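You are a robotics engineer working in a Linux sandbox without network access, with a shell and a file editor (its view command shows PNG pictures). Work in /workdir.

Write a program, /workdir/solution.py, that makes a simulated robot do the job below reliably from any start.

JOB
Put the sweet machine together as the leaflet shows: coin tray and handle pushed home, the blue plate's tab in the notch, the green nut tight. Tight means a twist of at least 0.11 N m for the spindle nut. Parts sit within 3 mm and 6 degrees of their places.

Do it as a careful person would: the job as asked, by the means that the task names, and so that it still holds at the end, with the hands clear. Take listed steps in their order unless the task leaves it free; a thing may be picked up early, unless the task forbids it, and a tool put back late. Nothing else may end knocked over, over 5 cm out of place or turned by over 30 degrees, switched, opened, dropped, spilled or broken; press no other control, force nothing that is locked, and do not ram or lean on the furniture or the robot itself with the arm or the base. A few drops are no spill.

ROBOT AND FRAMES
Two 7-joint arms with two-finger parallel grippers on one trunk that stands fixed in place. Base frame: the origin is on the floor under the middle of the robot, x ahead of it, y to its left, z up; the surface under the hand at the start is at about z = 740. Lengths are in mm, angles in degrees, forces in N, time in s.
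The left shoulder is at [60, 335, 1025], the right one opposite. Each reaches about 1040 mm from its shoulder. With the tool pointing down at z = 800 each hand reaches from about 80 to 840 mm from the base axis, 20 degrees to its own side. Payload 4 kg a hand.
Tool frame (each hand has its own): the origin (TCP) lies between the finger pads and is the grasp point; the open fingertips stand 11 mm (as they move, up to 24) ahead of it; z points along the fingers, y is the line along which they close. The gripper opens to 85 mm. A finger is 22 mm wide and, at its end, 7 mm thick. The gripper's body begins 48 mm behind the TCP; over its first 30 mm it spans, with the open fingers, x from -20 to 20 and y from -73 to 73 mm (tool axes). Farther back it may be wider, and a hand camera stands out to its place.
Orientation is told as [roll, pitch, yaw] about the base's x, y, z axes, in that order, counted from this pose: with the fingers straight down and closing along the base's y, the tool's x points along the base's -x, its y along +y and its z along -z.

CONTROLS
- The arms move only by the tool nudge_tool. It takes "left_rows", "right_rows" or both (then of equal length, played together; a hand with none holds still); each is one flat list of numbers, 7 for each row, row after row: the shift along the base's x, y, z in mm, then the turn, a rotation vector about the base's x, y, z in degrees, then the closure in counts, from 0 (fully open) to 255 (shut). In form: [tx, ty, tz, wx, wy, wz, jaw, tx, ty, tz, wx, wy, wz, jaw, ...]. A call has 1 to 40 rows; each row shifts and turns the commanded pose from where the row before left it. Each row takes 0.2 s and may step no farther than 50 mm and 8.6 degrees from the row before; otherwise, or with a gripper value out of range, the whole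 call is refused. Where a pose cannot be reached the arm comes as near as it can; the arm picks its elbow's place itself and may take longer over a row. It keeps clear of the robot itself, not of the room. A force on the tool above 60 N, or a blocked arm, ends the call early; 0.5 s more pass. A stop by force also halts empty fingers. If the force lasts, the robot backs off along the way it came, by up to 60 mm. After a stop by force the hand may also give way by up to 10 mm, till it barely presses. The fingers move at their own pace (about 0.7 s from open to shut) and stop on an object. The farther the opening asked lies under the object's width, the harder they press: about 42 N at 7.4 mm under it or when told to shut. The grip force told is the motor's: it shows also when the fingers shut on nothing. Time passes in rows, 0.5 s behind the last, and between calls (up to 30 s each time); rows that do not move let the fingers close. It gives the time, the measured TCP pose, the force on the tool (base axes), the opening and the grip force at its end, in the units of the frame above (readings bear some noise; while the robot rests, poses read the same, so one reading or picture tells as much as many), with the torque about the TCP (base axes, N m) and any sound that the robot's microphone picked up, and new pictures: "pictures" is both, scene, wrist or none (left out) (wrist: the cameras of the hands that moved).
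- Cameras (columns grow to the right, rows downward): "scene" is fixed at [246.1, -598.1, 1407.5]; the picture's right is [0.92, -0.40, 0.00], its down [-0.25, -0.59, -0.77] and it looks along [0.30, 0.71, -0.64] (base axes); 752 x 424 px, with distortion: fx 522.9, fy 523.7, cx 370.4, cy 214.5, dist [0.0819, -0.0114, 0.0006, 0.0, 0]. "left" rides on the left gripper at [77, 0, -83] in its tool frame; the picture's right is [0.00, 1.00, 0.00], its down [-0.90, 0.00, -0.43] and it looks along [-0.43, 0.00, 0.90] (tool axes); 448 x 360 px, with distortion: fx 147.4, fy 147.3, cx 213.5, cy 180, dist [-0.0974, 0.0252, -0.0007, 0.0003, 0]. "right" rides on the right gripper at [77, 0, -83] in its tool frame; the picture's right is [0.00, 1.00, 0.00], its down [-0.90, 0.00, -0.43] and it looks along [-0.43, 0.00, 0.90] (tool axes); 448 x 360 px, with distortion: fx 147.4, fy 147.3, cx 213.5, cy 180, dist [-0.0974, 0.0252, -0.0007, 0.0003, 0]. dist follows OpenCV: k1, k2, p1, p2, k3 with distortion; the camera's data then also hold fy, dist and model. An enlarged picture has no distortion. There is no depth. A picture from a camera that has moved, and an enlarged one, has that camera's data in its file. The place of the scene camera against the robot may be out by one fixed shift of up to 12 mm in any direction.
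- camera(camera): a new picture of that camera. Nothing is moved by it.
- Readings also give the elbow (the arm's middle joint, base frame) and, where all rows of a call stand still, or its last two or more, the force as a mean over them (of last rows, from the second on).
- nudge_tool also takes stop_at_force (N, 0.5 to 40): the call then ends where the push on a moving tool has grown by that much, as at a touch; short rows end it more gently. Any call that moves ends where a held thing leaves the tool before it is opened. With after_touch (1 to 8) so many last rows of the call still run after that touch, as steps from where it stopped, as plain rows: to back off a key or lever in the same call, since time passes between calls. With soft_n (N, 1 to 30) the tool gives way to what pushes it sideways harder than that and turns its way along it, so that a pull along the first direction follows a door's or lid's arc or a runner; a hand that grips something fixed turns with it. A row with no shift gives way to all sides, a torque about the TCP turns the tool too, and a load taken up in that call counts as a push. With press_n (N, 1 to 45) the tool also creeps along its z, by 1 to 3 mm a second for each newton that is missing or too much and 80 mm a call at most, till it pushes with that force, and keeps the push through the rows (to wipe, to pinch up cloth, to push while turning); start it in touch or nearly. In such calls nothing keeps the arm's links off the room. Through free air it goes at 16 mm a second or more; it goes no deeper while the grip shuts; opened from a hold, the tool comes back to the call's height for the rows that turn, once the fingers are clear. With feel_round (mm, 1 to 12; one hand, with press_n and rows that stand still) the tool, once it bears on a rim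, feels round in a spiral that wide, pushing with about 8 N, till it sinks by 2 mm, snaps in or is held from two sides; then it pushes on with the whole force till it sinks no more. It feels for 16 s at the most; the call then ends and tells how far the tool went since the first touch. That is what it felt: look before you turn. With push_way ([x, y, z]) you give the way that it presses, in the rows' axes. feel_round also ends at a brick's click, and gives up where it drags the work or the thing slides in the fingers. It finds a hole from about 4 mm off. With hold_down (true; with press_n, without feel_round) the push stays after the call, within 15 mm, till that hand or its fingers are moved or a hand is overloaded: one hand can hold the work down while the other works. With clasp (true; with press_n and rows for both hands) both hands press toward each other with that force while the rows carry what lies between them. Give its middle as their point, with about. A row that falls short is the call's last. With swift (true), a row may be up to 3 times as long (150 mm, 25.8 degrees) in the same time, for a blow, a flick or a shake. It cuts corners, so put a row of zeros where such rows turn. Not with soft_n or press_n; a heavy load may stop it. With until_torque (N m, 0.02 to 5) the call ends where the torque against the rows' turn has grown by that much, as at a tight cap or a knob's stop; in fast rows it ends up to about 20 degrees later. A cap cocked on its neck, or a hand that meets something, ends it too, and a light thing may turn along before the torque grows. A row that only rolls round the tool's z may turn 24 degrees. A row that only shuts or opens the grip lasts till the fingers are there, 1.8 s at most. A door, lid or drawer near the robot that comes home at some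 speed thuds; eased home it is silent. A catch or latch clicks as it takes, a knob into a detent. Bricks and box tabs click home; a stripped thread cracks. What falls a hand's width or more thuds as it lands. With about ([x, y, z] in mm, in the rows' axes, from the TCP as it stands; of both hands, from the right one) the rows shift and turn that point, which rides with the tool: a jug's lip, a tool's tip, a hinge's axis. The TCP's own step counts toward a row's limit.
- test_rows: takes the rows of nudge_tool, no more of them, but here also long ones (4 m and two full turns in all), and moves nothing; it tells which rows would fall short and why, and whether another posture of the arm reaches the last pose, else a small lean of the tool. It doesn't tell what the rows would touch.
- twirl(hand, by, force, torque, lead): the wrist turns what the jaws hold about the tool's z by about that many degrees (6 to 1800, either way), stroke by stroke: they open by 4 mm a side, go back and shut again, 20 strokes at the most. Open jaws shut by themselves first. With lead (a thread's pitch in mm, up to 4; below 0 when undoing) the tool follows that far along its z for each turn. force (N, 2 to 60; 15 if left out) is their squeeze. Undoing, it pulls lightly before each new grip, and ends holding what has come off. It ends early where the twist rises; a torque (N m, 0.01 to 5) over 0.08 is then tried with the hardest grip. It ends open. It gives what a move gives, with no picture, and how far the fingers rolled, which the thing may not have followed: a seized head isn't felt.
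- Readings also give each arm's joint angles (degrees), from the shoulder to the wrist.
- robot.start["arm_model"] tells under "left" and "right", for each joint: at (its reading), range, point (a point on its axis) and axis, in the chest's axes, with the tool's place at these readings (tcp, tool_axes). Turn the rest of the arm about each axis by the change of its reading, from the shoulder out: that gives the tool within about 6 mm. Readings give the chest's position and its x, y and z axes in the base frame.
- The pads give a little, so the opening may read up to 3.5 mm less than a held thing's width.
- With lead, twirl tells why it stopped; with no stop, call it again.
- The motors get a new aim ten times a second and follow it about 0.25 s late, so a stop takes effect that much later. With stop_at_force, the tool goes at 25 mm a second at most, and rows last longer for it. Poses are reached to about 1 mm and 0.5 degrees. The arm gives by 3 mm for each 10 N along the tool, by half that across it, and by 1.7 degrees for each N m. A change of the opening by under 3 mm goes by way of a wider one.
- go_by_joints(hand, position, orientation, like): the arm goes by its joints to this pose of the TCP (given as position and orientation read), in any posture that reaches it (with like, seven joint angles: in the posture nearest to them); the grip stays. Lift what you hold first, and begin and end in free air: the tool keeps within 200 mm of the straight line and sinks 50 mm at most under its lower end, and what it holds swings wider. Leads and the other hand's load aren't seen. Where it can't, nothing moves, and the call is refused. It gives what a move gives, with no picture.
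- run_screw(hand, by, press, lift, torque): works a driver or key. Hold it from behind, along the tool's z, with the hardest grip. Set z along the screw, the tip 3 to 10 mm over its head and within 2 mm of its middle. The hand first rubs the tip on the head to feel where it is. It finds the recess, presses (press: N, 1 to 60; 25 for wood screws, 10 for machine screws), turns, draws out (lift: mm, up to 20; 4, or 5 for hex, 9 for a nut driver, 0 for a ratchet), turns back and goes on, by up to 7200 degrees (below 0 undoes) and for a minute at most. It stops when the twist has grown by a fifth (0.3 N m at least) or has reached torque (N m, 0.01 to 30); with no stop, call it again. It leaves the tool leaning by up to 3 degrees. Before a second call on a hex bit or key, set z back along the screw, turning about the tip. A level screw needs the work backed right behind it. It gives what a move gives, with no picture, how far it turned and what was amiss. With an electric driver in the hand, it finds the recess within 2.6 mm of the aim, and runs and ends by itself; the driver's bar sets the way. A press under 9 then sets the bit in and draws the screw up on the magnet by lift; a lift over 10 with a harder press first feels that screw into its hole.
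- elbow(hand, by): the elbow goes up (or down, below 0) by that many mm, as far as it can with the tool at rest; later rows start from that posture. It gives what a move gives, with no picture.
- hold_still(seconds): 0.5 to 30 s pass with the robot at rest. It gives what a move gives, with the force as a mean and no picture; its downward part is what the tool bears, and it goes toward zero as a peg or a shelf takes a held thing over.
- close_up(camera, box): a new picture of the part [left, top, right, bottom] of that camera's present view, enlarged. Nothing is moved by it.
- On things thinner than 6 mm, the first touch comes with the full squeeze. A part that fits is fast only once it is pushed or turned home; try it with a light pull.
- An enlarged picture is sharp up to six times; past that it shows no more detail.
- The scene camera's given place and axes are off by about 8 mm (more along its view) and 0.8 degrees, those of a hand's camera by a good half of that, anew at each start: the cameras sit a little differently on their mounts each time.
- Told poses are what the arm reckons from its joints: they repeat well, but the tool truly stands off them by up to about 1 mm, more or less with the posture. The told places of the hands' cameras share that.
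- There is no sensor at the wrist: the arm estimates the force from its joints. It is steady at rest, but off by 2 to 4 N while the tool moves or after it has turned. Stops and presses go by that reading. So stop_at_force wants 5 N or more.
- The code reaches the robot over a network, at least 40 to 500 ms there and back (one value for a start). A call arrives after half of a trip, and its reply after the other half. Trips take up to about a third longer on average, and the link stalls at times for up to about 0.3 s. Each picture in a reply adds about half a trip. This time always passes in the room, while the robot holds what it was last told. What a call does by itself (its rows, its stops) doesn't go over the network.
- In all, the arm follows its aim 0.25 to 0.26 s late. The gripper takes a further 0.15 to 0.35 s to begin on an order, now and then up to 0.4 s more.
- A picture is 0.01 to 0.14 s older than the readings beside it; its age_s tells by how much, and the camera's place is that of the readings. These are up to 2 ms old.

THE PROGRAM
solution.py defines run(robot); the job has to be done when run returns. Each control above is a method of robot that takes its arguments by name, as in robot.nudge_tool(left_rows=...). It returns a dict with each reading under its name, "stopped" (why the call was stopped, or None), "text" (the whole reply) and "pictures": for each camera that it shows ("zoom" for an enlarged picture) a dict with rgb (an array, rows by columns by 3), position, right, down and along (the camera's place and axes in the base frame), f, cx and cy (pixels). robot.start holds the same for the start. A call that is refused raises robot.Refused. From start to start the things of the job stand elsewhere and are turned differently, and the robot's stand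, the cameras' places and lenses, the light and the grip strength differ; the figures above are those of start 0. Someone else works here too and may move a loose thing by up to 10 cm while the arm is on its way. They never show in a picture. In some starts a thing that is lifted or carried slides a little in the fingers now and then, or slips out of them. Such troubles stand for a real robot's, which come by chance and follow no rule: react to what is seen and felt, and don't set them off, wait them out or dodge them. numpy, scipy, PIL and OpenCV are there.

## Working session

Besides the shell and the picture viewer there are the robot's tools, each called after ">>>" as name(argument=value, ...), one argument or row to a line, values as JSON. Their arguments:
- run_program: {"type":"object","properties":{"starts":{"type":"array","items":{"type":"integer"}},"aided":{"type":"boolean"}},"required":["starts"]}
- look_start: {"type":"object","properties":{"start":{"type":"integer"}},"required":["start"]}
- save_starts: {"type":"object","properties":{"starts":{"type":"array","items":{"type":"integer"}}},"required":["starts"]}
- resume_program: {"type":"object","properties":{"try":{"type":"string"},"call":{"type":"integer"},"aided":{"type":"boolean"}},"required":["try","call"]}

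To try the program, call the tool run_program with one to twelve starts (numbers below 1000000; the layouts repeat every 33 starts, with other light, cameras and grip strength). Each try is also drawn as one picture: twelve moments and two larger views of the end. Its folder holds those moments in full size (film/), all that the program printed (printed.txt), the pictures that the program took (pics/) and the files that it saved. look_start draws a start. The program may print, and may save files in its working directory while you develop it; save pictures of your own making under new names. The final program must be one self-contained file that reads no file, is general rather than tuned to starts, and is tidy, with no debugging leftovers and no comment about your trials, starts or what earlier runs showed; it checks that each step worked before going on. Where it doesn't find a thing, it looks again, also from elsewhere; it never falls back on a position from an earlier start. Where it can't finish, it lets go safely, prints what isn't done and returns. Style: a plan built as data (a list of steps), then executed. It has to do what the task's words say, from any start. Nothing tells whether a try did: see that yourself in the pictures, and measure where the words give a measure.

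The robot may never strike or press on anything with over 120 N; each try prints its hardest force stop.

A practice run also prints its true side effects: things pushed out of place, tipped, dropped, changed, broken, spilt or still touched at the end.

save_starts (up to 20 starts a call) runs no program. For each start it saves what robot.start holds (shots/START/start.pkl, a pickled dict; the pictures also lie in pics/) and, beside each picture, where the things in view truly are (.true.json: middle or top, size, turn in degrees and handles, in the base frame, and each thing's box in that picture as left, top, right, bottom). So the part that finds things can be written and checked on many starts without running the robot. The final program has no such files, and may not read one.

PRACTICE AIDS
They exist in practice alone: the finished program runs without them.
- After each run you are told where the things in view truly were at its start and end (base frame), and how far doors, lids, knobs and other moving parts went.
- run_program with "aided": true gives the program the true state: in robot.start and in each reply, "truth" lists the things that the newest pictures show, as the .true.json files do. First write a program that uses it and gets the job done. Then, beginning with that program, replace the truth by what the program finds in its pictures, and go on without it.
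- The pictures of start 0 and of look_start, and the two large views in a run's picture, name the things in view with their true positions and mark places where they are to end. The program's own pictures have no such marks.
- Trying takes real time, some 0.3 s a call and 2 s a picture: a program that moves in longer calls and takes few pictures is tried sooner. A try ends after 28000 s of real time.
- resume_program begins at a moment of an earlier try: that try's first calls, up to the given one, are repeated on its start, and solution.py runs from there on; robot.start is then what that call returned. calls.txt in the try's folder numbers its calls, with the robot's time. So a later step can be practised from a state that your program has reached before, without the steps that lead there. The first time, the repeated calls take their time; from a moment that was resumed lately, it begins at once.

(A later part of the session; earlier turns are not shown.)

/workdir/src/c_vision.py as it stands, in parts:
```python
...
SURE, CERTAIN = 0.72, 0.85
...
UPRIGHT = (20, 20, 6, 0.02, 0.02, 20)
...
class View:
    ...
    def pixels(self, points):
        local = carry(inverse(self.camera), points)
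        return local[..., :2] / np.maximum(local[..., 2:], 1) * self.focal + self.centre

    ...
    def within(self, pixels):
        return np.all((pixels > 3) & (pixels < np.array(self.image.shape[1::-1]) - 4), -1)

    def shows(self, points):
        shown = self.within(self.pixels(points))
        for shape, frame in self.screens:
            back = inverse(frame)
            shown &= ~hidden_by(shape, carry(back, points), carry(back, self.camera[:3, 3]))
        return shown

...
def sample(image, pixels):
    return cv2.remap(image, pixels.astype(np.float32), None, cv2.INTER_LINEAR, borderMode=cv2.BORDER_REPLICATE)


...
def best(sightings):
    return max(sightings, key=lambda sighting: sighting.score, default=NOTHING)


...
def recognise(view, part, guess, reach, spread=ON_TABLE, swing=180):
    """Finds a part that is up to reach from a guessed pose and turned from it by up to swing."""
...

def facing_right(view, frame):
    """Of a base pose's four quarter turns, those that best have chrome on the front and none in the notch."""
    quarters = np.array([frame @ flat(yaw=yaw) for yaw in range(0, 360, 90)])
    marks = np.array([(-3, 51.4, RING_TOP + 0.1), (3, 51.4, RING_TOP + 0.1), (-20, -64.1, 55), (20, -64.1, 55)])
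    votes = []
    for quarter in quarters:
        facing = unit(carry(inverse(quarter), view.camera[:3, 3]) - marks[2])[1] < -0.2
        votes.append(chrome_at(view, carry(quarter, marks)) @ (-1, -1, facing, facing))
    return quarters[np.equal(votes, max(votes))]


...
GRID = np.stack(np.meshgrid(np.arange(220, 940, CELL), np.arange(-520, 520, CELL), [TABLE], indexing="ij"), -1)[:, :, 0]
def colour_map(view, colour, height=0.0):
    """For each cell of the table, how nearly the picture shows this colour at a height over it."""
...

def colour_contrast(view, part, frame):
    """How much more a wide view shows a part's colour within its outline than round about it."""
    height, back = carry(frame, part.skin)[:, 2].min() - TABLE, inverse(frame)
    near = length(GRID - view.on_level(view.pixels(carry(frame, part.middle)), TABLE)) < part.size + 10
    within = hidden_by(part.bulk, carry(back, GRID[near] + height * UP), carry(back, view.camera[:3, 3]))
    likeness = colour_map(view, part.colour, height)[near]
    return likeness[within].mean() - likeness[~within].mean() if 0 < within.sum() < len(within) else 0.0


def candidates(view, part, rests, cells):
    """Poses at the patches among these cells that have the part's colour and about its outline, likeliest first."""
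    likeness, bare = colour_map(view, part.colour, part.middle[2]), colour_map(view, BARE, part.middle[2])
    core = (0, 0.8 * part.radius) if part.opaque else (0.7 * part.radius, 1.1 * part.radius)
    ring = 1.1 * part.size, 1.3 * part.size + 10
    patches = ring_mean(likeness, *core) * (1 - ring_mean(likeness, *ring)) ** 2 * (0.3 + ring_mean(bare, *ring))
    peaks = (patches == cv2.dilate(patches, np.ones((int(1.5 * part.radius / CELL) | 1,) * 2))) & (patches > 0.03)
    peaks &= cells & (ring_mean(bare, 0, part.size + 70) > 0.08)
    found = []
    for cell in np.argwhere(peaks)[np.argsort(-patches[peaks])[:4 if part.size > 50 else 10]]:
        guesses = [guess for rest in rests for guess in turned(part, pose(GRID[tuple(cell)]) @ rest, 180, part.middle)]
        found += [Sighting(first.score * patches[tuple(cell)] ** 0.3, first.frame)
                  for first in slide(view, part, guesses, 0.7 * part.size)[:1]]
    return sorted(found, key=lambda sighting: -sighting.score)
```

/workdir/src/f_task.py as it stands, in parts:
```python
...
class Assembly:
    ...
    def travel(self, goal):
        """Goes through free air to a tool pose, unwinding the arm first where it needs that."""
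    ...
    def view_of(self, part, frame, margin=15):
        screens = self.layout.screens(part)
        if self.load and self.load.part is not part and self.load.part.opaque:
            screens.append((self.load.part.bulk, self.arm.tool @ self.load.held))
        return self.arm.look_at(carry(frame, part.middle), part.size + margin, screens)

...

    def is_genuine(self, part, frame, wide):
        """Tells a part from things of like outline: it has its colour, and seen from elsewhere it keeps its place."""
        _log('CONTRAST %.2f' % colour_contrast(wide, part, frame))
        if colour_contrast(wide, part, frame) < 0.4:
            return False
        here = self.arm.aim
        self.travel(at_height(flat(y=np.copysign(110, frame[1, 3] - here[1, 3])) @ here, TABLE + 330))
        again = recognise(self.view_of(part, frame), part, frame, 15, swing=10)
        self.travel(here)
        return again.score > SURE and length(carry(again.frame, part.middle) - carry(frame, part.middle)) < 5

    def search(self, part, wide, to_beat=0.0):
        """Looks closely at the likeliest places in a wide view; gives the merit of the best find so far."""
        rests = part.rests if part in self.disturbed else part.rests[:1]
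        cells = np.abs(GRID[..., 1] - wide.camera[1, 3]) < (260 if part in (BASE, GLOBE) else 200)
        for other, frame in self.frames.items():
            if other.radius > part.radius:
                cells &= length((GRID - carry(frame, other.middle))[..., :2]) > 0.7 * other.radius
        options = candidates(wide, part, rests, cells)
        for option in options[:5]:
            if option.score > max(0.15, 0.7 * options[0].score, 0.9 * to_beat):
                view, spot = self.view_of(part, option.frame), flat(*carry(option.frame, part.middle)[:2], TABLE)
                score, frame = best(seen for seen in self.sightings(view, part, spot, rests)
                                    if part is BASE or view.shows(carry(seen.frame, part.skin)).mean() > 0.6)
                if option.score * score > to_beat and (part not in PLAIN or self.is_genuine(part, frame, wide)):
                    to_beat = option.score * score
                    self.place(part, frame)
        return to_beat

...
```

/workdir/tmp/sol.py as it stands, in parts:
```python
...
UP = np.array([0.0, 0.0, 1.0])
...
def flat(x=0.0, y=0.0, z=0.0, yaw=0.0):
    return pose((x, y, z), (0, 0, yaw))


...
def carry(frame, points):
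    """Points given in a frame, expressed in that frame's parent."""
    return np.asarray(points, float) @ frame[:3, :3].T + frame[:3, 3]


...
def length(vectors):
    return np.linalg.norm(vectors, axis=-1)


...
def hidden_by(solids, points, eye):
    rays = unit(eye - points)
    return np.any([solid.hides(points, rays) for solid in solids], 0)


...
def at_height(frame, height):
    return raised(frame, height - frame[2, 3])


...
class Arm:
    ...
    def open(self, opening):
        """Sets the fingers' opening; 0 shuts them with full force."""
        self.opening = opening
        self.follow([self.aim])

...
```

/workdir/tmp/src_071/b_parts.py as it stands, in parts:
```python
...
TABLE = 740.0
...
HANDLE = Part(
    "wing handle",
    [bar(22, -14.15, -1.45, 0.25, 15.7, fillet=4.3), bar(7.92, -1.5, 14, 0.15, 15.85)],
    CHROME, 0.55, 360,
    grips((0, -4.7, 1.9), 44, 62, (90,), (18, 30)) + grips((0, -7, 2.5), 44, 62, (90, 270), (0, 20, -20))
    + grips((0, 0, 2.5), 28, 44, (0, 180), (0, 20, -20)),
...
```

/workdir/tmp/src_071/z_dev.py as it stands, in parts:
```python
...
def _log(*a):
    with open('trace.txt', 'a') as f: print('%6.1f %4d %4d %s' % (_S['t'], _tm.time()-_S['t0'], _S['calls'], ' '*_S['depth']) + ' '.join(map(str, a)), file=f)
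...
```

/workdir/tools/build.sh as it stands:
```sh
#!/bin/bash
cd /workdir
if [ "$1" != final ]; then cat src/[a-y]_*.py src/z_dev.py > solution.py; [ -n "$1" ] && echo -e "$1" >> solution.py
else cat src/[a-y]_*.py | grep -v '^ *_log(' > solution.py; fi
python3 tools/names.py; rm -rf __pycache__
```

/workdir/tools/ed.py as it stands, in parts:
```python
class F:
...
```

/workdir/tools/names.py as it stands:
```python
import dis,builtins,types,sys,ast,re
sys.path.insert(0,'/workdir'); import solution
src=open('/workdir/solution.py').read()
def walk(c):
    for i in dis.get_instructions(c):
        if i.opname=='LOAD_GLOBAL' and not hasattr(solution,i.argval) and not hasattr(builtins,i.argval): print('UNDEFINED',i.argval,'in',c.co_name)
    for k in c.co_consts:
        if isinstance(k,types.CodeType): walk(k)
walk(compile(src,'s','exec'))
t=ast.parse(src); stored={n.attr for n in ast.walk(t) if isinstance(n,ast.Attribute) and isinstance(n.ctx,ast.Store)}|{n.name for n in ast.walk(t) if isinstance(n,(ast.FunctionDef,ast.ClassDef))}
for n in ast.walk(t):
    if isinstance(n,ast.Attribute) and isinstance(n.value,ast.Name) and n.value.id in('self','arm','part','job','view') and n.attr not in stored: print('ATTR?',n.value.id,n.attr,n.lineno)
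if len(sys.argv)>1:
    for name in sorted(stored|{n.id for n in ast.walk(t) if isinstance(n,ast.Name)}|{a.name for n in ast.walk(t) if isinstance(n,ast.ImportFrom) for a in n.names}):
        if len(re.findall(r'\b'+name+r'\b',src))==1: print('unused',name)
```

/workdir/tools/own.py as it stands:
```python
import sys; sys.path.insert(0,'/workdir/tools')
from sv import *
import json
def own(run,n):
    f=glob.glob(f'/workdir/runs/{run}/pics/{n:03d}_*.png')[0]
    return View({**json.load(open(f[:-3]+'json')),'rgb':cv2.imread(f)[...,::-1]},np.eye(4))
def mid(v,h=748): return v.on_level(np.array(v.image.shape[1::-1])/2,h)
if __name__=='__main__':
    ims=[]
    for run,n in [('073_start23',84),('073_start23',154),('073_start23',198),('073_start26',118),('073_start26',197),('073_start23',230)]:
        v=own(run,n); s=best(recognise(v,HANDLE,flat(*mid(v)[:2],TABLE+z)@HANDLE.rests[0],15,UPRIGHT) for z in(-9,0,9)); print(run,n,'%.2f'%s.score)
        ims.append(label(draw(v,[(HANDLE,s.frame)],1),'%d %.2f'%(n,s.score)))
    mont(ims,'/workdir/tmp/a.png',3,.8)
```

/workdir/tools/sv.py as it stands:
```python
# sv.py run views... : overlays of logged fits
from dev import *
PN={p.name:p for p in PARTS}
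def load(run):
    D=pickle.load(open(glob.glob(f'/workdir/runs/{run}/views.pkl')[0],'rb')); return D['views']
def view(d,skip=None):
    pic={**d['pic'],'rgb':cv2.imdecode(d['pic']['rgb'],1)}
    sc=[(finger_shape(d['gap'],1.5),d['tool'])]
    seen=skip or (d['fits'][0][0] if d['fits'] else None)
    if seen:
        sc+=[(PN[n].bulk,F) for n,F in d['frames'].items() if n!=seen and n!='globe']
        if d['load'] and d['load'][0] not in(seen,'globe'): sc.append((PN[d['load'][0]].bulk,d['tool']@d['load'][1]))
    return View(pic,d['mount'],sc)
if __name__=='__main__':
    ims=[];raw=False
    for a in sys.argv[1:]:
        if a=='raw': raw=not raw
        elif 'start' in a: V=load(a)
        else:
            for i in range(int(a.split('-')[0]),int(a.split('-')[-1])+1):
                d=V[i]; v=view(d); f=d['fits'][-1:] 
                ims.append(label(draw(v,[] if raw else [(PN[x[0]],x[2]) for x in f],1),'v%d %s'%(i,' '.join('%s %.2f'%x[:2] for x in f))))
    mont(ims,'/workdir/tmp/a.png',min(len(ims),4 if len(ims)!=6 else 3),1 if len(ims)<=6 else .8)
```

>>> run_program(
  starts=[23,25,26,34,54,62],
  aided=true,
)

```text
start 23: the program ran to its end; ended at 385 s after 286 calls; force stops 0; side effects: none; picture: runs/075_start23/film.png
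truly, at the start (base frame, mm): sweet machine base middle [678.0, 57.0, 813.0], turned -92.0 degrees; coin tray middle [437.0, -28.0, 753.0], turned -99.0 degrees; wing handle middle [397.0, 195.0, 748.0], turned -99.0 degrees; drive gear middle [541.0, 260.0, 749.0], turned -76.0 degrees; pocket wheel middle [479.0, 157.0, 751.0], turned 178.0 degrees; cover plate middle [512.0, -141.0, 747.0], turned 174.0 degrees; sweet machine globe middle [676.0, 222.0, 790.0], turned -75.0 degrees; sweet machine lid middle [658.0, -96.0, 761.0], turned -88.0 degrees; spindle nut middle [534.0, -1.0, 748.0], turned -166.0 degrees; square post middle [590.0, 380.0, 841.0], turned -90.0 degrees; brass thumb nut middle [485.0, 350.0, 748.0], turned 90.0 degrees; brass thumb nut middle [450.0, 410.0, 748.0], turned 90.0 degrees; square post middle [670.0, 380.0, 841.0], turned -90.0 degrees; bottle cap middle [532.0, -280.0, 749.0], turned 90.0 degrees; small soy sauce bottle middle [635.0, -260.0, 801.0], turned 3.0 degrees; post block middle [630.0, 380.0, 754.0], turned -90.0 degrees
truly, at the end (base frame, mm): sweet machine base middle [678.0, 57.0, 813.0], turned -92.0 degrees; coin tray middle [437.0, -28.0, 753.0], turned -99.0 degrees; wing handle middle [397.0, 195.0, 748.0], turned -99.0 degrees; drive gear middle [541.0, 260.0, 749.0], turned -76.0 degrees; pocket wheel middle [479.0, 157.0, 751.0], turned 178.0 degrees; cover plate middle [512.0, -141.0, 747.0], turned 174.0 degrees; sweet machine globe middle [676.0, 222.0, 790.0], turned -75.0 degrees; sweet machine lid middle [658.0, -96.0, 761.0], turned -88.0 degrees; spindle nut middle [534.0, -1.0, 748.0], turned -166.0 degrees; square post middle [590.0, 380.0, 841.0], turned -90.0 degrees; peg hook middle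 [517.0, 551.0, 769.0], turned -90.0 degrees; brass thumb nut middle [450.0, 410.0, 748.0], turned 90.0 degrees; peg hook middle [517.0, 617.0, 769.0], turned -90.0 degrees; square post middle [670.0, 380.0, 841.0], turned -90.0 degrees; brass thumb nut middle [485.0, 350.0, 748.0], turned 90.0 degrees; hook bar middle [422.0, 650.0, 753.0], turned -90.0 degrees
The sweet machine is put together.
t 383.5 real 427 views 136

start 25: the program ran to its end; ended at 471 s after 276 calls; force stops 0; side effects: none; picture: runs/075_start25/film.png
truly, at the start (base frame, mm): sweet machine base middle [623.0, -84.0, 813.0], turned -99.0 degrees; coin tray middle [361.0, -231.0, 753.0], turned -123.0 degrees; wing handle middle [376.0, -134.0, 748.0], turned -25.0 degrees; drive gear middle [361.0, 110.0, 749.0], turned -124.0 degrees; pocket wheel middle [506.0, 60.0, 751.0], turned -91.0 degrees; cover plate middle [515.0, -303.0, 747.0], turned -92.0 degrees; sweet machine globe middle [655.0, 101.0, 790.0], turned -2.0 degrees; sweet machine lid middle [674.0, -234.0, 761.0], turned -89.0 degrees; spindle nut middle [463.0, -45.0, 748.0], turned 176.0 degrees; square post middle [540.0, 230.0, 841.0], turned -90.0 degrees; square post middle [620.0, 230.0, 841.0], turned -90.0 degrees; brass thumb nut middle [435.0, 200.0, 748.0], turned 90.0 degrees; brass thumb nut middle [400.0, 260.0, 748.0], turned 90.0 degrees; small soy sauce bottle middle [585.0, -410.0, 801.0], turned 3.0 degrees; post block middle [580.0, 230.0, 754.0], turned -90.0 degrees; bottle cap middle [482.0, -430.0, 749.0], turned 90.0 degrees
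truly, at the end (base frame, mm): sweet machine base middle [623.0, -84.0, 813.0], turned -99.0 degrees; coin tray middle [361.0, -231.0, 753.0], turned -123.0 degrees; wing handle middle [376.0, -134.0, 748.0], turned -25.0 degrees; drive gear middle [361.0, 110.0, 749.0], turned -124.0 degrees; pocket wheel middle [506.0, 60.0, 751.0], turned -91.0 degrees; cover plate middle [515.0, -303.0, 747.0], turned -92.0 degrees; sweet machine globe middle [655.0, 101.0, 790.0], turned -2.0 degrees; sweet machine lid middle [674.0, -234.0, 761.0], turned -89.0 degrees; spindle nut middle [463.0, -45.0, 748.0], turned 176.0 degrees; peg hook middle [467.0, 467.0, 769.0], turned -90.0 degrees; peg hook middle [467.0, 533.0, 769.0], turned -90.0 degrees; peg hook middle [467.0, 401.0, 769.0], turned -90.0 degrees; hook rest middle [495.0, 500.0, 754.0], turned -90.0 degrees; hook bar middle [372.0, 500.0, 753.0], turned -90.0 degrees; spice stand base middle [610.0, 500.0, 760.0], turned -90.0 degrees; square post middle [540.0, 230.0, 841.0], turned -90.0 degrees
The sweet machine is put together.
t 463.6 real 462 views 134

start 26: the program ran to its end; ended at 348 s after 269 calls; force stops 0; side effects: none; picture: runs/075_start26/film.png
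truly, at the start (base frame, mm): sweet machine base middle [551.0, -32.0, 813.0], turned -2.0 degrees; coin tray middle [379.0, -60.0, 753.0], turned 170.0 degrees; wing handle middle [352.0, 101.0, 748.0], turned 133.0 degrees; drive gear middle [704.0, -60.0, 749.0], turned 89.0 degrees; pocket wheel middle [479.0, 121.0, 751.0], turned -66.0 degrees; cover plate middle [477.0, -186.0, 747.0], turned -89.0 degrees; sweet machine globe middle [654.0, 144.0, 790.0], turned -59.0 degrees; sweet machine lid middle [653.0, -187.0, 761.0], turned -95.0 degrees; spindle nut middle [455.0, -72.0, 748.0], turned 78.0 degrees; square post middle [540.0, 280.0, 841.0], turned -90.0 degrees; square post middle [620.0, 280.0, 841.0], turned -90.0 degrees; brass thumb nut middle [435.0, 250.0, 748.0], turned 90.0 degrees; brass thumb nut middle [400.0, 310.0, 748.0], turned 90.0 degrees; post block middle [580.0, 280.0, 754.0], turned -90.0 degrees; peg hook middle [467.0, 451.0, 769.0], turned -90.0 degrees; peg hook middle [467.0, 517.0, 769.0], turned -90.0 degrees
truly, at the end (base frame, mm): sweet machine base middle [551.0, -32.0, 813.0], turned -2.0 degrees; coin tray middle [379.0, -60.0, 753.0], turned 170.0 degrees; wing handle middle [352.0, 101.0, 748.0], turned 133.0 degrees; drive gear middle [704.0, -60.0, 749.0], turned 89.0 degrees; pocket wheel middle [479.0, 121.0, 751.0], turned -66.0 degrees; cover plate middle [477.0, -186.0, 747.0], turned -89.0 degrees; sweet machine globe middle [654.0, 144.0, 790.0], turned -59.0 degrees; sweet machine lid middle [653.0, -187.0, 761.0], turned -95.0 degrees; spindle nut middle [455.0, -72.0, 748.0], turned 78.0 degrees; peg hook middle [467.0, 517.0, 769.0], turned -90.0 degrees; peg hook middle [467.0, 451.0, 769.0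], turned -90.0 degrees; peg hook middle [467.0, 583.0, 769.0], turned -90.0 degrees; hook rest middle [495.0, 550.0, 754.0], turned -90.0 degrees; hook bar middle [372.0, 550.0, 753.0], turned -90.0 degrees; square post middle [540.0, 280.0, 841.0], turned -90.0 degrees; spice stand base middle [610.0, 550.0, 760.0], turned -90.0 degrees
The sweet machine is put together.
t 344.1 real 387 views 129

start 34: the program ran to its end; ended at 351 s after 306 calls; force stops 0; side effects: none; picture: runs/075_start34/film.png
truly, at the start (base frame, mm): sweet machine base middle [648.0, -26.0, 813.0], turned 98.0 degrees; coin tray middle [398.0, -127.0, 753.0], turned -93.0 degrees; wing handle middle [368.0, 6.0, 748.0], turned 43.0 degrees; drive gear middle [472.0, -3.0, 749.0], turned -165.0 degrees; pocket wheel middle [472.0, 141.0, 751.0], turned 110.0 degrees; cover plate middle [427.0, -257.0, 747.0], turned -33.0 degrees; sweet machine globe middle [665.0, 152.0, 790.0], turned -94.0 degrees; sweet machine lid middle [641.0, -196.0, 761.0], turned -90.0 degrees; spindle nut middle [501.0, -84.0, 748.0], turned 152.0 degrees; square post middle [540.0, 280.0, 841.0], turned -90.0 degrees; square post middle [620.0, 280.0, 841.0], turned -90.0 degrees; brass thumb nut middle [435.0, 250.0, 748.0], turned 90.0 degrees; brass thumb nut middle [400.0, 310.0, 748.0], turned 90.0 degrees; small soy sauce bottle middle [585.0, -360.0, 801.0], turned 3.0 degrees; post block middle [580.0, 280.0, 754.0], turned -90.0 degrees; bottle cap middle [482.0, -380.0, 749.0], turned 90.0 degrees
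truly, at the end (base frame, mm): sweet machine base middle [648.0, -26.0, 813.0], turned 98.0 degrees; coin tray middle [398.0, -127.0, 753.0], turned -93.0 degrees; wing handle middle [368.0, 6.0, 748.0], turned 43.0 degrees; drive gear middle [472.0, -3.0, 749.0], turned -165.0 degrees; pocket wheel middle [472.0, 141.0, 751.0], turned 110.0 degrees; cover plate middle [427.0, -257.0, 747.0], turned -33.0 degrees; sweet machine globe middle [665.0, 152.0, 790.0], turned -94.0 degrees; sweet machine lid middle [641.0, -196.0, 761.0], turned -90.0 degrees; spindle nut middle [501.0, -84.0, 748.0], turned 152.0 degrees; peg hook middle [467.0, 517.0, 769.0], turned -90.0 degrees; peg hook middle [467.0, 451.0, 769.0], turned -90.0 degrees; peg hook middle [467.0, 583.0, 769.0], turned -90.0 degrees; hook rest middle [495.0, 550.0, 754.0], turned -90.0 degrees; hook bar middle [372.0, 550.0, 753.0], turned -90.0 degrees; square post middle [540.0, 280.0, 841.0], turned -90.0 degrees; spice stand base middle [610.0, 550.0, 760.0], turned -90.0 degrees
The sweet machine is put together.
t 347.7 real 421 views 140

start 54: the program ran to its end; ended at 324 s after 291 calls; force stops 0; side effects: none; picture: runs/075_start54/film.png
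truly, at the start (base frame, mm): sweet machine base middle [631.0, 67.0, 813.0], turned -101.0 degrees; coin tray middle [357.0, 80.0, 753.0], turned -34.0 degrees; wing handle middle [458.0, 94.0, 748.0], turned -68.0 degrees; drive gear middle [361.0, 331.0, 749.0], turned 31.0 degrees; pocket wheel middle [487.0, 240.0, 751.0], turned -125.0 degrees; cover plate middle [474.0, -92.0, 747.0], turned 178.0 degrees; sweet machine globe middle [667.0, 246.0, 790.0], turned -91.0 degrees; sweet machine lid middle [661.0, -130.0, 762.0], turned -93.0 degrees; spindle nut middle [385.0, -29.0, 748.0], turned 107.0 degrees; small soy sauce bottle middle [585.0, -260.0, 801.0], turned 3.0 degrees; square post middle [540.0, 380.0, 841.0], turned -90.0 degrees; bottle cap middle [482.0, -280.0, 749.0], turned 90.0 degrees; small fish sauce bottle middle [660.0, -260.0, 801.0], turned 10.0 degrees; small cooking oil bottle middle [585.0, -335.0, 801.0], turned -16.0 degrees; brass thumb nut middle [435.0, 350.0, 748.0], turned 90.0 degrees; square post middle [620.0, 380.0, 841.0], turned -90.0 degrees
truly, at the end (base frame, mm): sweet machine base middle [631.0, 67.0, 813.0], turned -101.0 degrees; coin tray middle [357.0, 80.0, 753.0], turned -34.0 degrees; wing handle middle [458.0, 94.0, 748.0], turned -68.0 degrees; drive gear middle [361.0, 331.0, 749.0], turned 31.0 degrees; pocket wheel middle [487.0, 240.0, 751.0], turned -125.0 degrees; cover plate middle [474.0, -92.0, 747.0], turned 178.0 degrees; sweet machine globe middle [667.0, 246.0, 790.0], turned -91.0 degrees; sweet machine lid middle [661.0, -130.0, 762.0], turned -93.0 degrees; spindle nut middle [385.0, -29.0, 748.0], turned 107.0 degrees; square post middle [540.0, 380.0, 841.0], turned -90.0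 degrees; peg hook middle [467.0, 551.0, 769.0], turned -90.0 degrees; square post middle [620.0, 380.0, 841.0], turned -90.0 degrees; peg hook middle [467.0, 617.0, 769.0], turned -90.0 degrees; brass thumb nut middle [400.0, 410.0, 748.0], turned 90.0 degrees; brass thumb nut middle [435.0, 350.0, 748.0], turned 90.0 degrees; post block middle [580.0, 380.0, 754.0], turned -90.0 degrees
The sweet machine is put together.
t 321.9 real 414 views 143

start 62: the program ran to its end; ended at 364 s after 290 calls; force stops 0; side effects: none; picture: runs/075_start62/film.png
truly, at the start (base frame, mm): sweet machine base middle [715.0, -36.0, 813.0], turned 78.0 degrees; coin tray middle [493.0, -90.0, 753.0], turned -101.0 degrees; wing handle middle [456.0, -193.0, 748.0], turned -93.0 degrees; drive gear middle [458.0, 138.0, 749.0], turned 154.0 degrees; pocket wheel middle [549.0, 33.0, 751.0], turned -2.0 degrees; cover plate middle [634.0, -186.0, 747.0], turned -114.0 degrees; sweet machine globe middle [724.0, 157.0, 790.0], turned -92.0 degrees; sweet machine lid middle [773.0, -195.0, 761.0], turned -96.0 degrees; spindle nut middle [595.0, -55.0, 748.0], turned -133.0 degrees; square post middle [640.0, 280.0, 841.0], turned -90.0 degrees; brass thumb nut middle [535.0, 250.0, 748.0], turned 90.0 degrees; brass thumb nut middle [500.0, 310.0, 748.0], turned 90.0 degrees; square post middle [720.0, 280.0, 841.0], turned -90.0 degrees; small soy sauce bottle middle [685.0, -360.0, 801.0], turned 3.0 degrees; bottle cap middle [582.0, -380.0, 749.0], turned 90.0 degrees; post block middle [680.0, 280.0, 754.0], turned -90.0 degrees
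truly, at the end (base frame, mm): sweet machine base middle [715.0, -36.0, 813.0], turned 78.0 degrees; coin tray middle [493.0, -90.0, 753.0], turned -101.0 degrees; wing handle middle [456.0, -193.0, 748.0], turned -93.0 degrees; drive gear middle [458.0, 138.0, 749.0], turned 154.0 degrees; pocket wheel middle [549.0, 33.0, 751.0], turned -2.0 degrees; cover plate middle [634.0, -186.0, 747.0], turned -114.0 degrees; sweet machine globe middle [724.0, 157.0, 790.0], turned -92.0 degrees; sweet machine lid middle [773.0, -195.0, 761.0], turned -96.0 degrees; spindle nut middle [595.0, -55.0, 748.0], turned -133.0 degrees; hook bar middle [472.0, 550.0, 753.0], turned -90.0 degrees; peg hook middle [567.0, 517.0, 769.0], turned -90.0 degrees; peg hook middle [567.0, 451.0, 769.0], turned -90.0 degrees; peg hook middle [567.0, 583.0, 769.0], turned -90.0 degrees; hook rest middle [595.0, 550.0, 754.0], turned -90.0 degrees; brass thumb nut middle [500.0, 310.0, 748.0], turned 90.0 degrees; square post middle [640.0, 280.0, 841.0], turned -90.0 degrees
The sweet machine is put together.
t 362.2 real 420 views 130
```

```bash
cd /workdir && tools/build.sh; grep -h TROUBLE runs/075_*/trace.txt | head -5; P() { grep PROBE runs/075_*/trace.txt | sed 's/runs.075_start//; s/.trace.txt:.*PROBE//'; }; for p in handle tray nut gear; do echo "== $p: $(P | grep -c "FALSE $p") false, $(P | grep -c "TRUE $p") true"; P | grep "FALSE $p" | sort -k10,10nr | head -$([ $p = handle ] && echo 16 || echo 3); P | grep "TRUE $p" | sort -k10,10n | head -3; done; echo; P | grep TRUE | grep shift | awk '$14<0.55||$16<0.85||$18>2' | head; grep -h MOUNT runs/075_*/trace.txt | cut -c18- | paste - - 
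```

```text
== handle: 182 false, 16 true
23 FALSE handle v120 rank 1 wide 0.22 close 1.13 shown 0.60 contrast 0.00 again 0.62 shift 6.1 [816 -123]
25 FALSE handle v63 rank 2 wide 0.33 close 1.13 shown 0.26 contrast 0.06 again 0.44 shift 11.8 [308 29]
54 FALSE handle v69 rank 2 wide 0.31 close 1.13 shown 0.34 contrast 0.38 again 0.25 shift 23.1 [289 20]
25 FALSE handle v81 rank 3 wide 0.33 close 1.12 shown 1.00 contrast 0.36 again 0.17 shift 15.2 [905 128]
26 FALSE handle v92 rank 3 wide 0.26 close 1.09 shown 0.38 contrast 0.13 again 0.44 shift 10.9 [512 -285]
34 FALSE handle v116 rank 2 wide 0.26 close 1.08 shown 1.00 contrast 0.09 again 0.62 shift 9.0 [779 -427]
23 FALSE handle v51 rank 2 wide 0.23 close 1.05 shown 0.68 contrast -0.12 again 0.61 shift 10.3 [878 -147]
54 FALSE handle v123 rank 1 wide 0.27 close 1.04 shown 1.00 contrast 0.12 again 0.77 shift 6.3 [789 -123]
34 FALSE handle v71 rank 0 wide 0.36 close 1.02 shown 1.00 contrast 0.14 again 0.68 shift 18.5 [901 186]
25 FALSE handle v79 rank 2 wide 0.36 close 1.01 shown 1.00 contrast 0.08 again 0.42 shift 14.3 [804 130]
26 FALSE handle v65 rank 0 wide 0.35 close 0.98 shown 1.00 contrast 0.11 again 0.47 shift 5.7 [904 188]
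34 FALSE handle v92 rank 5 wide 0.29 close 0.94 shown 1.00 contrast -0.00 again 0.92 shift 21.2 [506 456]
62 FALSE handle v83 rank 2 wide 0.35 close 0.94 shown 1.00 contrast 0.38 again 0.94 shift 2.6 [465 410]
62 FALSE handle v79 rank 0 wide 0.41 close 0.92 shown 1.00 contrast 0.42 again 0.92 shift 0.7 [465 477]
23 FALSE handle v95 rank 2 wide 0.37 close 0.91 shown 0.87 contrast 0.29 again 0.51 shift 15.8 [792 404]
25 FALSE handle v93 rank 3 wide 0.33 close 0.90 shown 1.00 contrast 0.00 again 0.79 shift 15.1 [454 413]
54 TRUE handle v66 rank 0 wide 0.64 close 0.96 shown 1.00 contrast 0.92 again 1.11 shift 0.7 [454 92]
25 TRUE handle v47 rank 0 wide 0.52 close 1.00 shown 1.00 contrast 0.84 again 1.11 shift 0.3 [372 -138]
62 TRUE handle v45 rank 0 wide 0.63 close 1.07 shown 1.00 contrast 0.86 again 1.23 shift 0.7 [454 -195]
== tray: 55 false, 16 true
23 FALSE tray v85 rank 1 wide 0.39 close 1.17 shown 0.43 contrast 0.24 again 1.05 shift 0.6 [474 -34]
25 FALSE tray v127 rank 0 wide 0.25 close 0.93 shown 0.28 contrast 0.05 again 0.39 shift 10.6 [268 203]
25 FALSE tray v68 rank 0 wide 0.47 close 0.87 shown 0.13 contrast 0.18 again 0.25 shift 18.5 [286 12]
34 TRUE tray v121 rank 0 wide 0.52 close 0.93 shown 1.00 contrast 0.86 again 1.11 shift 0.9 [400 -131]
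34 TRUE tray v46 rank 0 wide 0.59 close 0.93 shown 1.00 contrast 0.84 again 1.03 shift 0.5 [401 -130]
54 TRUE tray v74 rank 0 wide 0.41 close 0.97 shown 1.00 contrast 0.62 again 0.95 shift 2.0 [359 78]
== nut: 0 false, 19 true
34 TRUE nut v109 rank 0 wide 0.61 close 0.96  [502 -88]
23 TRUE nut v58 rank 0 wide 0.66 close 1.00  [532 -0]
54 TRUE nut v61 rank 0 wide 0.67 close 1.01  [384 -30]
== gear: 74 false, 19 true
23 FALSE gear v116 rank 0 wide 0.39 close 0.45  [628 -292]
34 FALSE gear v124 rank 0 wide 0.38 close 0.44  [617 -379]
34 FALSE gear v125 rank 1 wide 0.27 close 0.43  [616 -474]
54 TRUE gear v77 rank 0 wide 0.69 close 1.04  [358 331]
23 TRUE gear v88 rank 0 wide 0.91 close 1.05  [540 258]
34 TRUE gear v81 rank 1 wide 0.63 close 1.05  [470 -1]

23 TRUE handle v93 rank 1 wide 0.39 close 1.10 shown 1.00 contrast 0.39 again 1.24 shift 0.5 [396 191]
23 TRUE tray v113 rank 0 wide 0.28 close 1.14 shown 1.00 contrast 0.34 again 1.06 shift 0.6 [435 -27]
62 TRUE tray v100 rank 1 wide 0.44 close 1.01 shown 1.00 contrast 0.84 again 1.05 shift 2.5 [492 -96]
62 TRUE tray v117 rank 0 wide 0.50 close 0.99 shown 1.00 contrast 0.82 again 1.16 shift 16.8 [511 -95]
   MOUNT [1.24 3.66 0.42 0.00 0.00 0.09 -3.16 -1.63 4.30 0.05 -0.07 -0.12]	   MOUNT [5.85 -1.05 -0.04 0.00 0.00 -0.30 2.84 -5.43 -3.93 -0.06 -0.38 0.25]
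   MOUNT [2.08 -4.71 0.41 0.00 -0.00 -0.26 5.30 -2.59 0.77 0.05 -0.11 0.25]	   MOUNT [-16.71 2.52 0.62 0.00 -0.00 -0.40 -2.06 12.54 -0.66 -0.50 -0.14 0.43]
   MOUNT [3.70 3.28 1.12 -0.00 -0.00 -0.23 -1.90 -2.46 -6.73 -0.07 -0.21 0.19]	   MOUNT [2.78 3.33 0.06 0.00 0.00 0.30 0.18 -1.59 1.92 0.12 -0.48 -0.34]
   MOUNT [-0.71 6.30 0.21 0.00 -0.00 -0.79 -4.37 3.79 -13.49 -0.00 -0.52 0.70]	   MOUNT [1.29 -4.47 -0.72 -0.00 0.00 -0.25 6.91 -4.60 8.88 -0.07 -0.21 0.36]
   MOUNT [-5.80 -6.17 0.64 0.00 0.00 -0.23 1.90 1.09 -2.12 -0.73 0.49 0.20]	   MOUNT [2.99 -4.96 0.30 0.00 0.00 0.06 1.24 -0.38 -6.69 0.08 0.48 0.04]
   MOUNT [-0.46 7.01 0.11 0.00 0.00 -0.15 -3.88 0.78 -1.88 -0.01 -0.47 0.01]	   MOUNT [2.54 -1.27 0.27 0.00 -0.00 -0.00 1.40 -0.55 -0.92 0.22 -0.09 -0.09]
```

```bash
cd /workdir && cat > /tmp/e.py <<'E'
from ed import F
c=F('c')
c.r('''    """How much more a wide view shows a part's colour within its outline than round about it."""''','''    """How much more a wide view shows a part's colour on each of its solids than round about it."""''')
c.r('''    within = hidden_by(part.bulk, carry(back, GRID[near] + height * UP), carry(back, view.camera[:3, 3]))
    likeness = colour_map(view, part.colour, height)[near]
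    return likeness[within].mean() - likeness[~within].mean() if 0 < within.sum() < len(within) else 0.0
''','''    points, eye = carry(back, GRID[near] + height * UP), carry(back, view.camera[:3, 3])
    covered = [hidden_by([solid], points, eye) for solid in part.bulk]
    likeness = colour_map(view, part.colour, height)[near]
    *within, about = (likeness[cells].sum() / max(cells.sum(), 1) for cells in (*covered, ~np.any(covered, 0)))
    return min(within) - about
''')
E
cd tools && PYTHONPATH=.:$PYTHONPATH python3 /tmp/e.py; cd ..; sed -n 110,120p src/b_parts.py; cat > tools/con.py <<'E'
from own import *
import re
R=[r for r in pickle.load(open('/workdir/tmp/fits.pkl','rb')) if r['name'] in('wing handle','coin tray') and r['score']>.66]
L={}
for r in R:
    if r['run'] not in L: L={r['run']:load(r['run'])}
    w=[d for d in L[r['run']][max(0,r['i']-24):r['i']] if abs(d['pic']['f']-205)<1.5 and length(d['tool'][:3,3]-r['d']['tool'][:3,3])<3]
    r['c']=colour_contrast(view(w[-1]),PN[r['name']],at_height(r['frame'],TABLE)) if w and view(r['d'],r['name']).shows(carry(r['frame'],PN[r['name']].skin)).mean()>.6 else None
for name in ('wing handle','coin tray'):
    for high in (True,False):
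        Q=[r for r in R if r['name']==name and r['high']==high and r['c'] is not None]
        T=sorted([r for r in Q if r['true']],key=lambda r:r['c']); Fa=sorted([r for r in Q if r['e']>45],key=lambda r:-r['c'])
        if T: f=np.array([r['c'] for r in T]); print(name,high,len(T),f[:10].round(2),'med %.2f'%np.median(f),[(r['run'],r['i']) for r in T[:3]],'\n    false',len(Fa),['%.2f/%.2f %s %d'%(r['c'],r['score'],r['run'],r['i']) for r in Fa[:12]])
for run,w,n in [('073_start23',77,84),('073_start23',148,154),('073_start23',197,198),('073_start26',115,118),('073_start23',229,230),('073_start26',243,244)]:
    v=own(run,n); s=best(recognise(v,HANDLE,flat(*mid(v)[:2],TABLE+z)@HANDLE.rests[0],15,UPRIGHT) for z in(-9,0,9)); print(n,'%.2f %.2f'%(s.score,colour_contrast(own(run,w),HANDLE,s.frame)),end=' | ')
E
python3 tools/sc.py >/dev/null; python3 tools/con.py 2>&1 | head -20
```

```text
TRAY = Part(
    "coin tray",
    [bar(29.2, -29.8, 49.6, 1.1, 21, [bar(26.9, -27.5, 47.3, 3, 30)], 1.2),
     bar(33.9, -33.3, -30.4, 0, 26, fillet=0.8), bar(4.85, -50, -33.3, 1, 20, fillet=1.5)],
    BLACK, 0.62, 360,
    grips((0, -43.3, 4), 10, 32, (90,), (38,)) + grips((0, -48.5, 3), 10, 32, (90, 270), (0,))
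    + grips((0, 8, 6), 58, 78, (90, 270), (0,)),
    seat=(0, -31.6, 5.3),
    rescues=grips((0, -48.5, 3), 10, 32, (90,), (20,)) + grips((0, 8, 6), 58, 78, (90, 270), (20, 40)),
    lookalikes=[way_round @ flat(x, y, 0, yaw) for way_round in (flat(), flat(y=18, yaw=180))
                for x, y, yaw in 2.4 * np.vstack([np.zeros(3), np.eye(3), -np.eye(3)])])
wing handle True 243 [0.33 0.33 0.4  0.46 0.48 0.51 0.52 0.52 0.53 0.53] med 0.81 [('052_start100', 7), ('075_start23', 93), ('075_start62', 93)] 
    false 103 ['0.71/0.66 075_start54 94', '0.60/0.71 068_start118 6', '0.60/0.72 047_start52 5', '0.59/0.66 075_start25 61', '0.57/0.68 049_start77 12', '0.49/0.67 068_start116 35', '0.45/0.69 071_start141 60', '0.42/0.69 075_start26 90', '0.42/0.67 047_start52 30', '0.38/0.70 075_start34 57', '0.36/1.12 075_start25 81', '0.35/0.67 075_start23 67']
wing handle False 2 [0.63 0.77] med 0.70 [('043_start36', 36), ('056_start99', 49)] 
    false 0 []
coin tray True 221 [-0.06 -0.02  0.    0.14  0.25  0.28  0.32  0.33  0.34  0.43] med 0.77 [('047_start52', 11), ('075_start23', 113), ('047_start50', 31)] 
    false 1 ['-0.20/0.76 071_start141 96']
coin tray False 2 [-0.1   0.86] med 0.38 [('044_start37', 39), ('071_start142', 43)] 
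    false 0 []
84 0.78 -0.44 | 154 0.64 0.44 | 198 0.95 0.12 | 118 0.87 0.34 | 230 1.12 0.52 | 244 1.32 0.70 | 
```

```bash
cd /workdir && cat > /tmp/r.py <<'E'
import sys; sys.path.insert(0,'/workdir/tools')
from own import *
TOP=[[(x,-7.8,15.7) for x in xs] for xs in ((-17,-14,-11),(-3,0,3),(11,14,17))]+[[(x,y,15.8) for x in (-3.5,0,3.5)] for y in (3,10)]
OFF=[[(s*29,y,8) for y in (-10,-7.8,-5.6)] for s in (-1,1)]+[[(x,21,8) for x in (-3,0,3)]]+[[(s*16,y,8) for y in (6,9,12)] for s in (-1,1)]
def feat(v,F):
    top,off=(np.log(sample(v.image,v.pixels(carry(F,P)))[...,2]+8).mean(1) for P in (TOP,OFF))
    return top.min()-np.median(off), np.median(top)-off.max(), top.min()-np.sort(off)[-2]
R=[r for r in pickle.load(open('/workdir/tmp/fits.pkl','rb')) if r['name']=='wing handle' and r['score']>.7 and (r['cal'] or not r['true'])]
for r in R:
    v=view(r['d'],r['name']); r['c']=feat(v,r['frame']) if v.shows(carry(r['frame'],HANDLE.skin)).mean()>.6 else None
for high in (True,False):
  for k in range(3):
    Q=[r for r in R if r['high']==high and r['c'] is not None]
    T=sorted([r for r in Q if r['true']],key=lambda r:r['c'][k]); Fa=sorted([r for r in Q if r['e']>45],key=lambda r:-r['c'][k])
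    f=np.array([r['c'][k] for r in T]); print(k,high,len(T),f[:10].round(2),'med %.2f'%np.median(f),np.sort([r['score'] for r in T])[:3],'\n    false',len(Fa),['%.2f/%.2f %s %d'%(r['c'][k],r['score'],r['run'],r['i']) for r in Fa[:7]])
for run,w,n in [('073_start23',77,84),('073_start23',148,154),('073_start23',197,198),('073_start26',115,118),('073_start26',115,197),('073_start23',229,230),('073_start26',243,244)]:
    v=own(run,n); s=best(recognise(v,HANDLE,flat(*mid(v)[:2],TABLE+z)@HANDLE.rests[0],15,UPRIGHT) for z in(-9,0,9)); print(n,'%.2f'%s.score,np.array(feat(v,s.frame)),end=' | ')
E
python3 /tmp/r.py | head -30
```

```text
0 True 182 [0.73 0.74 0.76 0.77 0.78 0.8  0.8  0.81 0.82 0.82] med 0.99 [0.84 0.87 0.91] 
    false 90 ['0.88/1.04 075_start54 123', '0.74/0.73 075_start34 64', '0.26/0.76 075_start54 97', '0.14/0.80 075_start23 97', '0.14/0.85 075_start26 110', '0.12/0.73 075_start23 91', '0.10/1.08 075_start34 116']
1 True 182 [-0.    0.67  0.68  0.68  0.68  0.7   0.72  0.73  0.73  0.74] med 0.93 [0.84 0.87 0.91] 
    false 90 ['0.92/0.70 075_start34 57', '0.82/0.82 075_start62 56', '0.42/0.76 075_start54 97', '0.18/0.73 075_start23 91', '0.17/0.80 075_start54 102', '0.13/1.08 075_start34 116', '0.12/0.91 075_start23 95']
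2 True 182 [0.68 0.69 0.71 0.74 0.75 0.76 0.78 0.79 0.79 0.79] med 0.95 [0.84 0.87 0.91] 
    false 90 ['0.06/0.76 075_start54 97', '0.02/0.70 075_start34 57', '-0.05/0.83 075_start25 91', '-0.08/0.73 075_start34 112', '-0.08/1.04 075_start54 123', '-0.08/1.01 075_start25 79', '-0.09/1.08 075_start34 116']
0 False 177 [0.3  0.31 0.31 0.32 0.32 0.32 0.34 0.34 0.35 0.35] med 0.61 [1.07 1.1  1.11] 
    false 0 []
1 False 177 [-0.02  0.01  0.02  0.02  0.04  0.07  0.07  0.08  0.16  0.16] med 0.55 [1.07 1.1  1.11] 
    false 0 []
2 False 177 [0.13 0.14 0.17 0.17 0.18 0.19 0.2  0.2  0.21 0.24] med 0.53 [1.07 1.1  1.11] 
    false 0 []
84 0.78 [-0.58 -1.06 -0.91] | 154 0.64 [-0.13 -0.01 -0.5 ] | 198 0.95 [ 0.04 -0.05 -0.57] | 118 0.87 [-0.3  -0.06 -0.34] | 197 0.95 [-0.36 -0.22 -0.39] | 230 1.12 [0.89 0.87 0.87] | 244 1.32 [1.16 1.02 1.1 ] | 
```

```bash
cd /workdir && python3 - <<'E'
import re
s=open('src/c_vision.py').read()
a=s.index('def colour_contrast'); b=s.index('def candidates')
s=s[:a]+s[b:]
s=s.replace('''def facing_right(''','''def gleam(view, frame):
    """How much brighter the handle's top is all over than the table at its ends and in its corners, as a logarithm."""
    marks = np.array([(-14, -8, 16), (0, -8, 16), (14, -8, 16), (0, 3, 16), (0, 10, 16),
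                      (-30, -8, 8), (30, -8, 8), (0, 21, 8), (-16, 9, 8), (16, 9, 8)])
    pixels = view.pixels(carry(frame, marks[:, None] + [(-2, 0, 0), (0, 0, 0), (2, 0, 0)]))
    top, beside = np.sort(np.log(sample(view.image, pixels)[..., 2] + 8).mean(1).reshape(2, -1))
    return top[0] - beside[-2]


def facing_right(''')
open('src/c_vision.py','w').write(s)
s=open('src/f_task.py').read()
a=s.index('    def is_genuine'); b=s.index('    def search')
s=s[:a]+'''    def is_genuine(self, part, frame):
        """Tells a plain part from things of like outline, by a second look from elsewhere.

        What is higher or lower than the table then seems to have moved.
        """
        here = self.arm.aim
        self.travel(at_height(flat(y=np.copysign(110, frame[1, 3] - here[1, 3])) @ here, TABLE + 330))
        view = self.view_of(part, frame)
        self.travel(here)
        score, again = recognise(view, part, frame, 15, swing=10)
        _log('GENUINE %.2f' % score, score and '%.1f %.2f' % (length(carry(again, part.middle) - carry(frame, part.middle)), gleam(view, again)))
        return (score > SURE and length(carry(again, part.middle) - carry(frame, part.middle)) < 6
                and (part is not HANDLE or gleam(view, again) > 0.3))

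'''+s[b:]
s=s.replace('self.is_genuine(part, frame, wide)','self.is_genuine(part, frame)')
open('src/f_task.py','w').write(s)
E
sed -i 's/^def feat(v,F):/def feat(v,F):\n    return (gleam(v,F),)/; s/for k in range(3)/for k in range(1)/' /tmp/r.py; python3 /tmp/r.py | head; echo; tools/build.sh; awk 'length>120' src/[a-f]*.py | grep -v _log; grep -n "def search" -A22 src/f_task.py
```

```text
0 True 182 [0.68 0.69 0.7  0.75 0.76 0.76 0.76 0.76 0.77 0.78] med 0.94 [0.84 0.87 0.91] 
    false 90 ['0.06/0.76 075_start54 97', '0.02/0.70 075_start34 57', '-0.05/0.73 075_start34 112', '-0.06/0.83 075_start25 91', '-0.08/1.04 075_start54 123', '-0.08/0.81 075_start62 81', '-0.09/1.08 075_start34 116']
0 False 177 [0.05 0.09 0.1  0.11 0.13 0.15 0.18 0.19 0.19 0.21] med 0.51 [1.07 1.1  1.11] 
    false 0 []
84 0.78 [-1.04] | 154 0.64 [-0.7] | 198 0.95 [-0.6] | 118 0.87 [-0.34] | 197 0.95 [-0.41] | 230 1.12 [0.89] | 244 1.32 [1.09] | 
147:    def search(self, part, wide, to_beat=0.0):
148-        """Looks closely at the likeliest places in a wide view; gives the merit of the best find so far."""
149-        rests = part.rests if part in self.disturbed else part.rests[:1]
150-        cells = np.abs(GRID[..., 1] - wide.camera[1, 3]) < (260 if part in (BASE, GLOBE) else 200)
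151-        for other, frame in self.frames.items():
152-            if other.radius > part.radius:
153-                cells &= length((GRID - carry(frame, other.middle))[..., :2]) > 0.7 * other.radius
154-        options = candidates(wide, part, rests, cells)
155-        for option in options[:5]:
156-            if option.score > max(0.15, 0.7 * options[0].score, 0.9 * to_beat):
157-                view, spot = self.view_of(part, option.frame), flat(*carry(option.frame, part.middle)[:2], TABLE)
158-                score, frame = best(seen for seen in self.sightings(view, part, spot, rests)
159-                                    if part is BASE or view.shows(carry(seen.frame, part.skin)).mean() > 0.6)
160-                if option.score * score > to_beat and (part not in PLAIN or self.is_genuine(part, frame)):
161-                    to_beat = option.score * score
162-                    self.place(part, frame)
163-        return to_beat
164-
165-    def survey(self):
166-        """Finds the base and every loose part, from as many places as that takes.
167-
168-        The plain parts have to wait till the cameras' mounts are known.
169-        """
```

```bash
cd /workdir && sed -i 's/< (260 if part in (BASE, GLOBE) else 200)/< 200/' src/f_task.py && tools/build.sh && rm -rf tmp/src_076 && cp -r src tmp/src_076
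```

```text
(no output)
```

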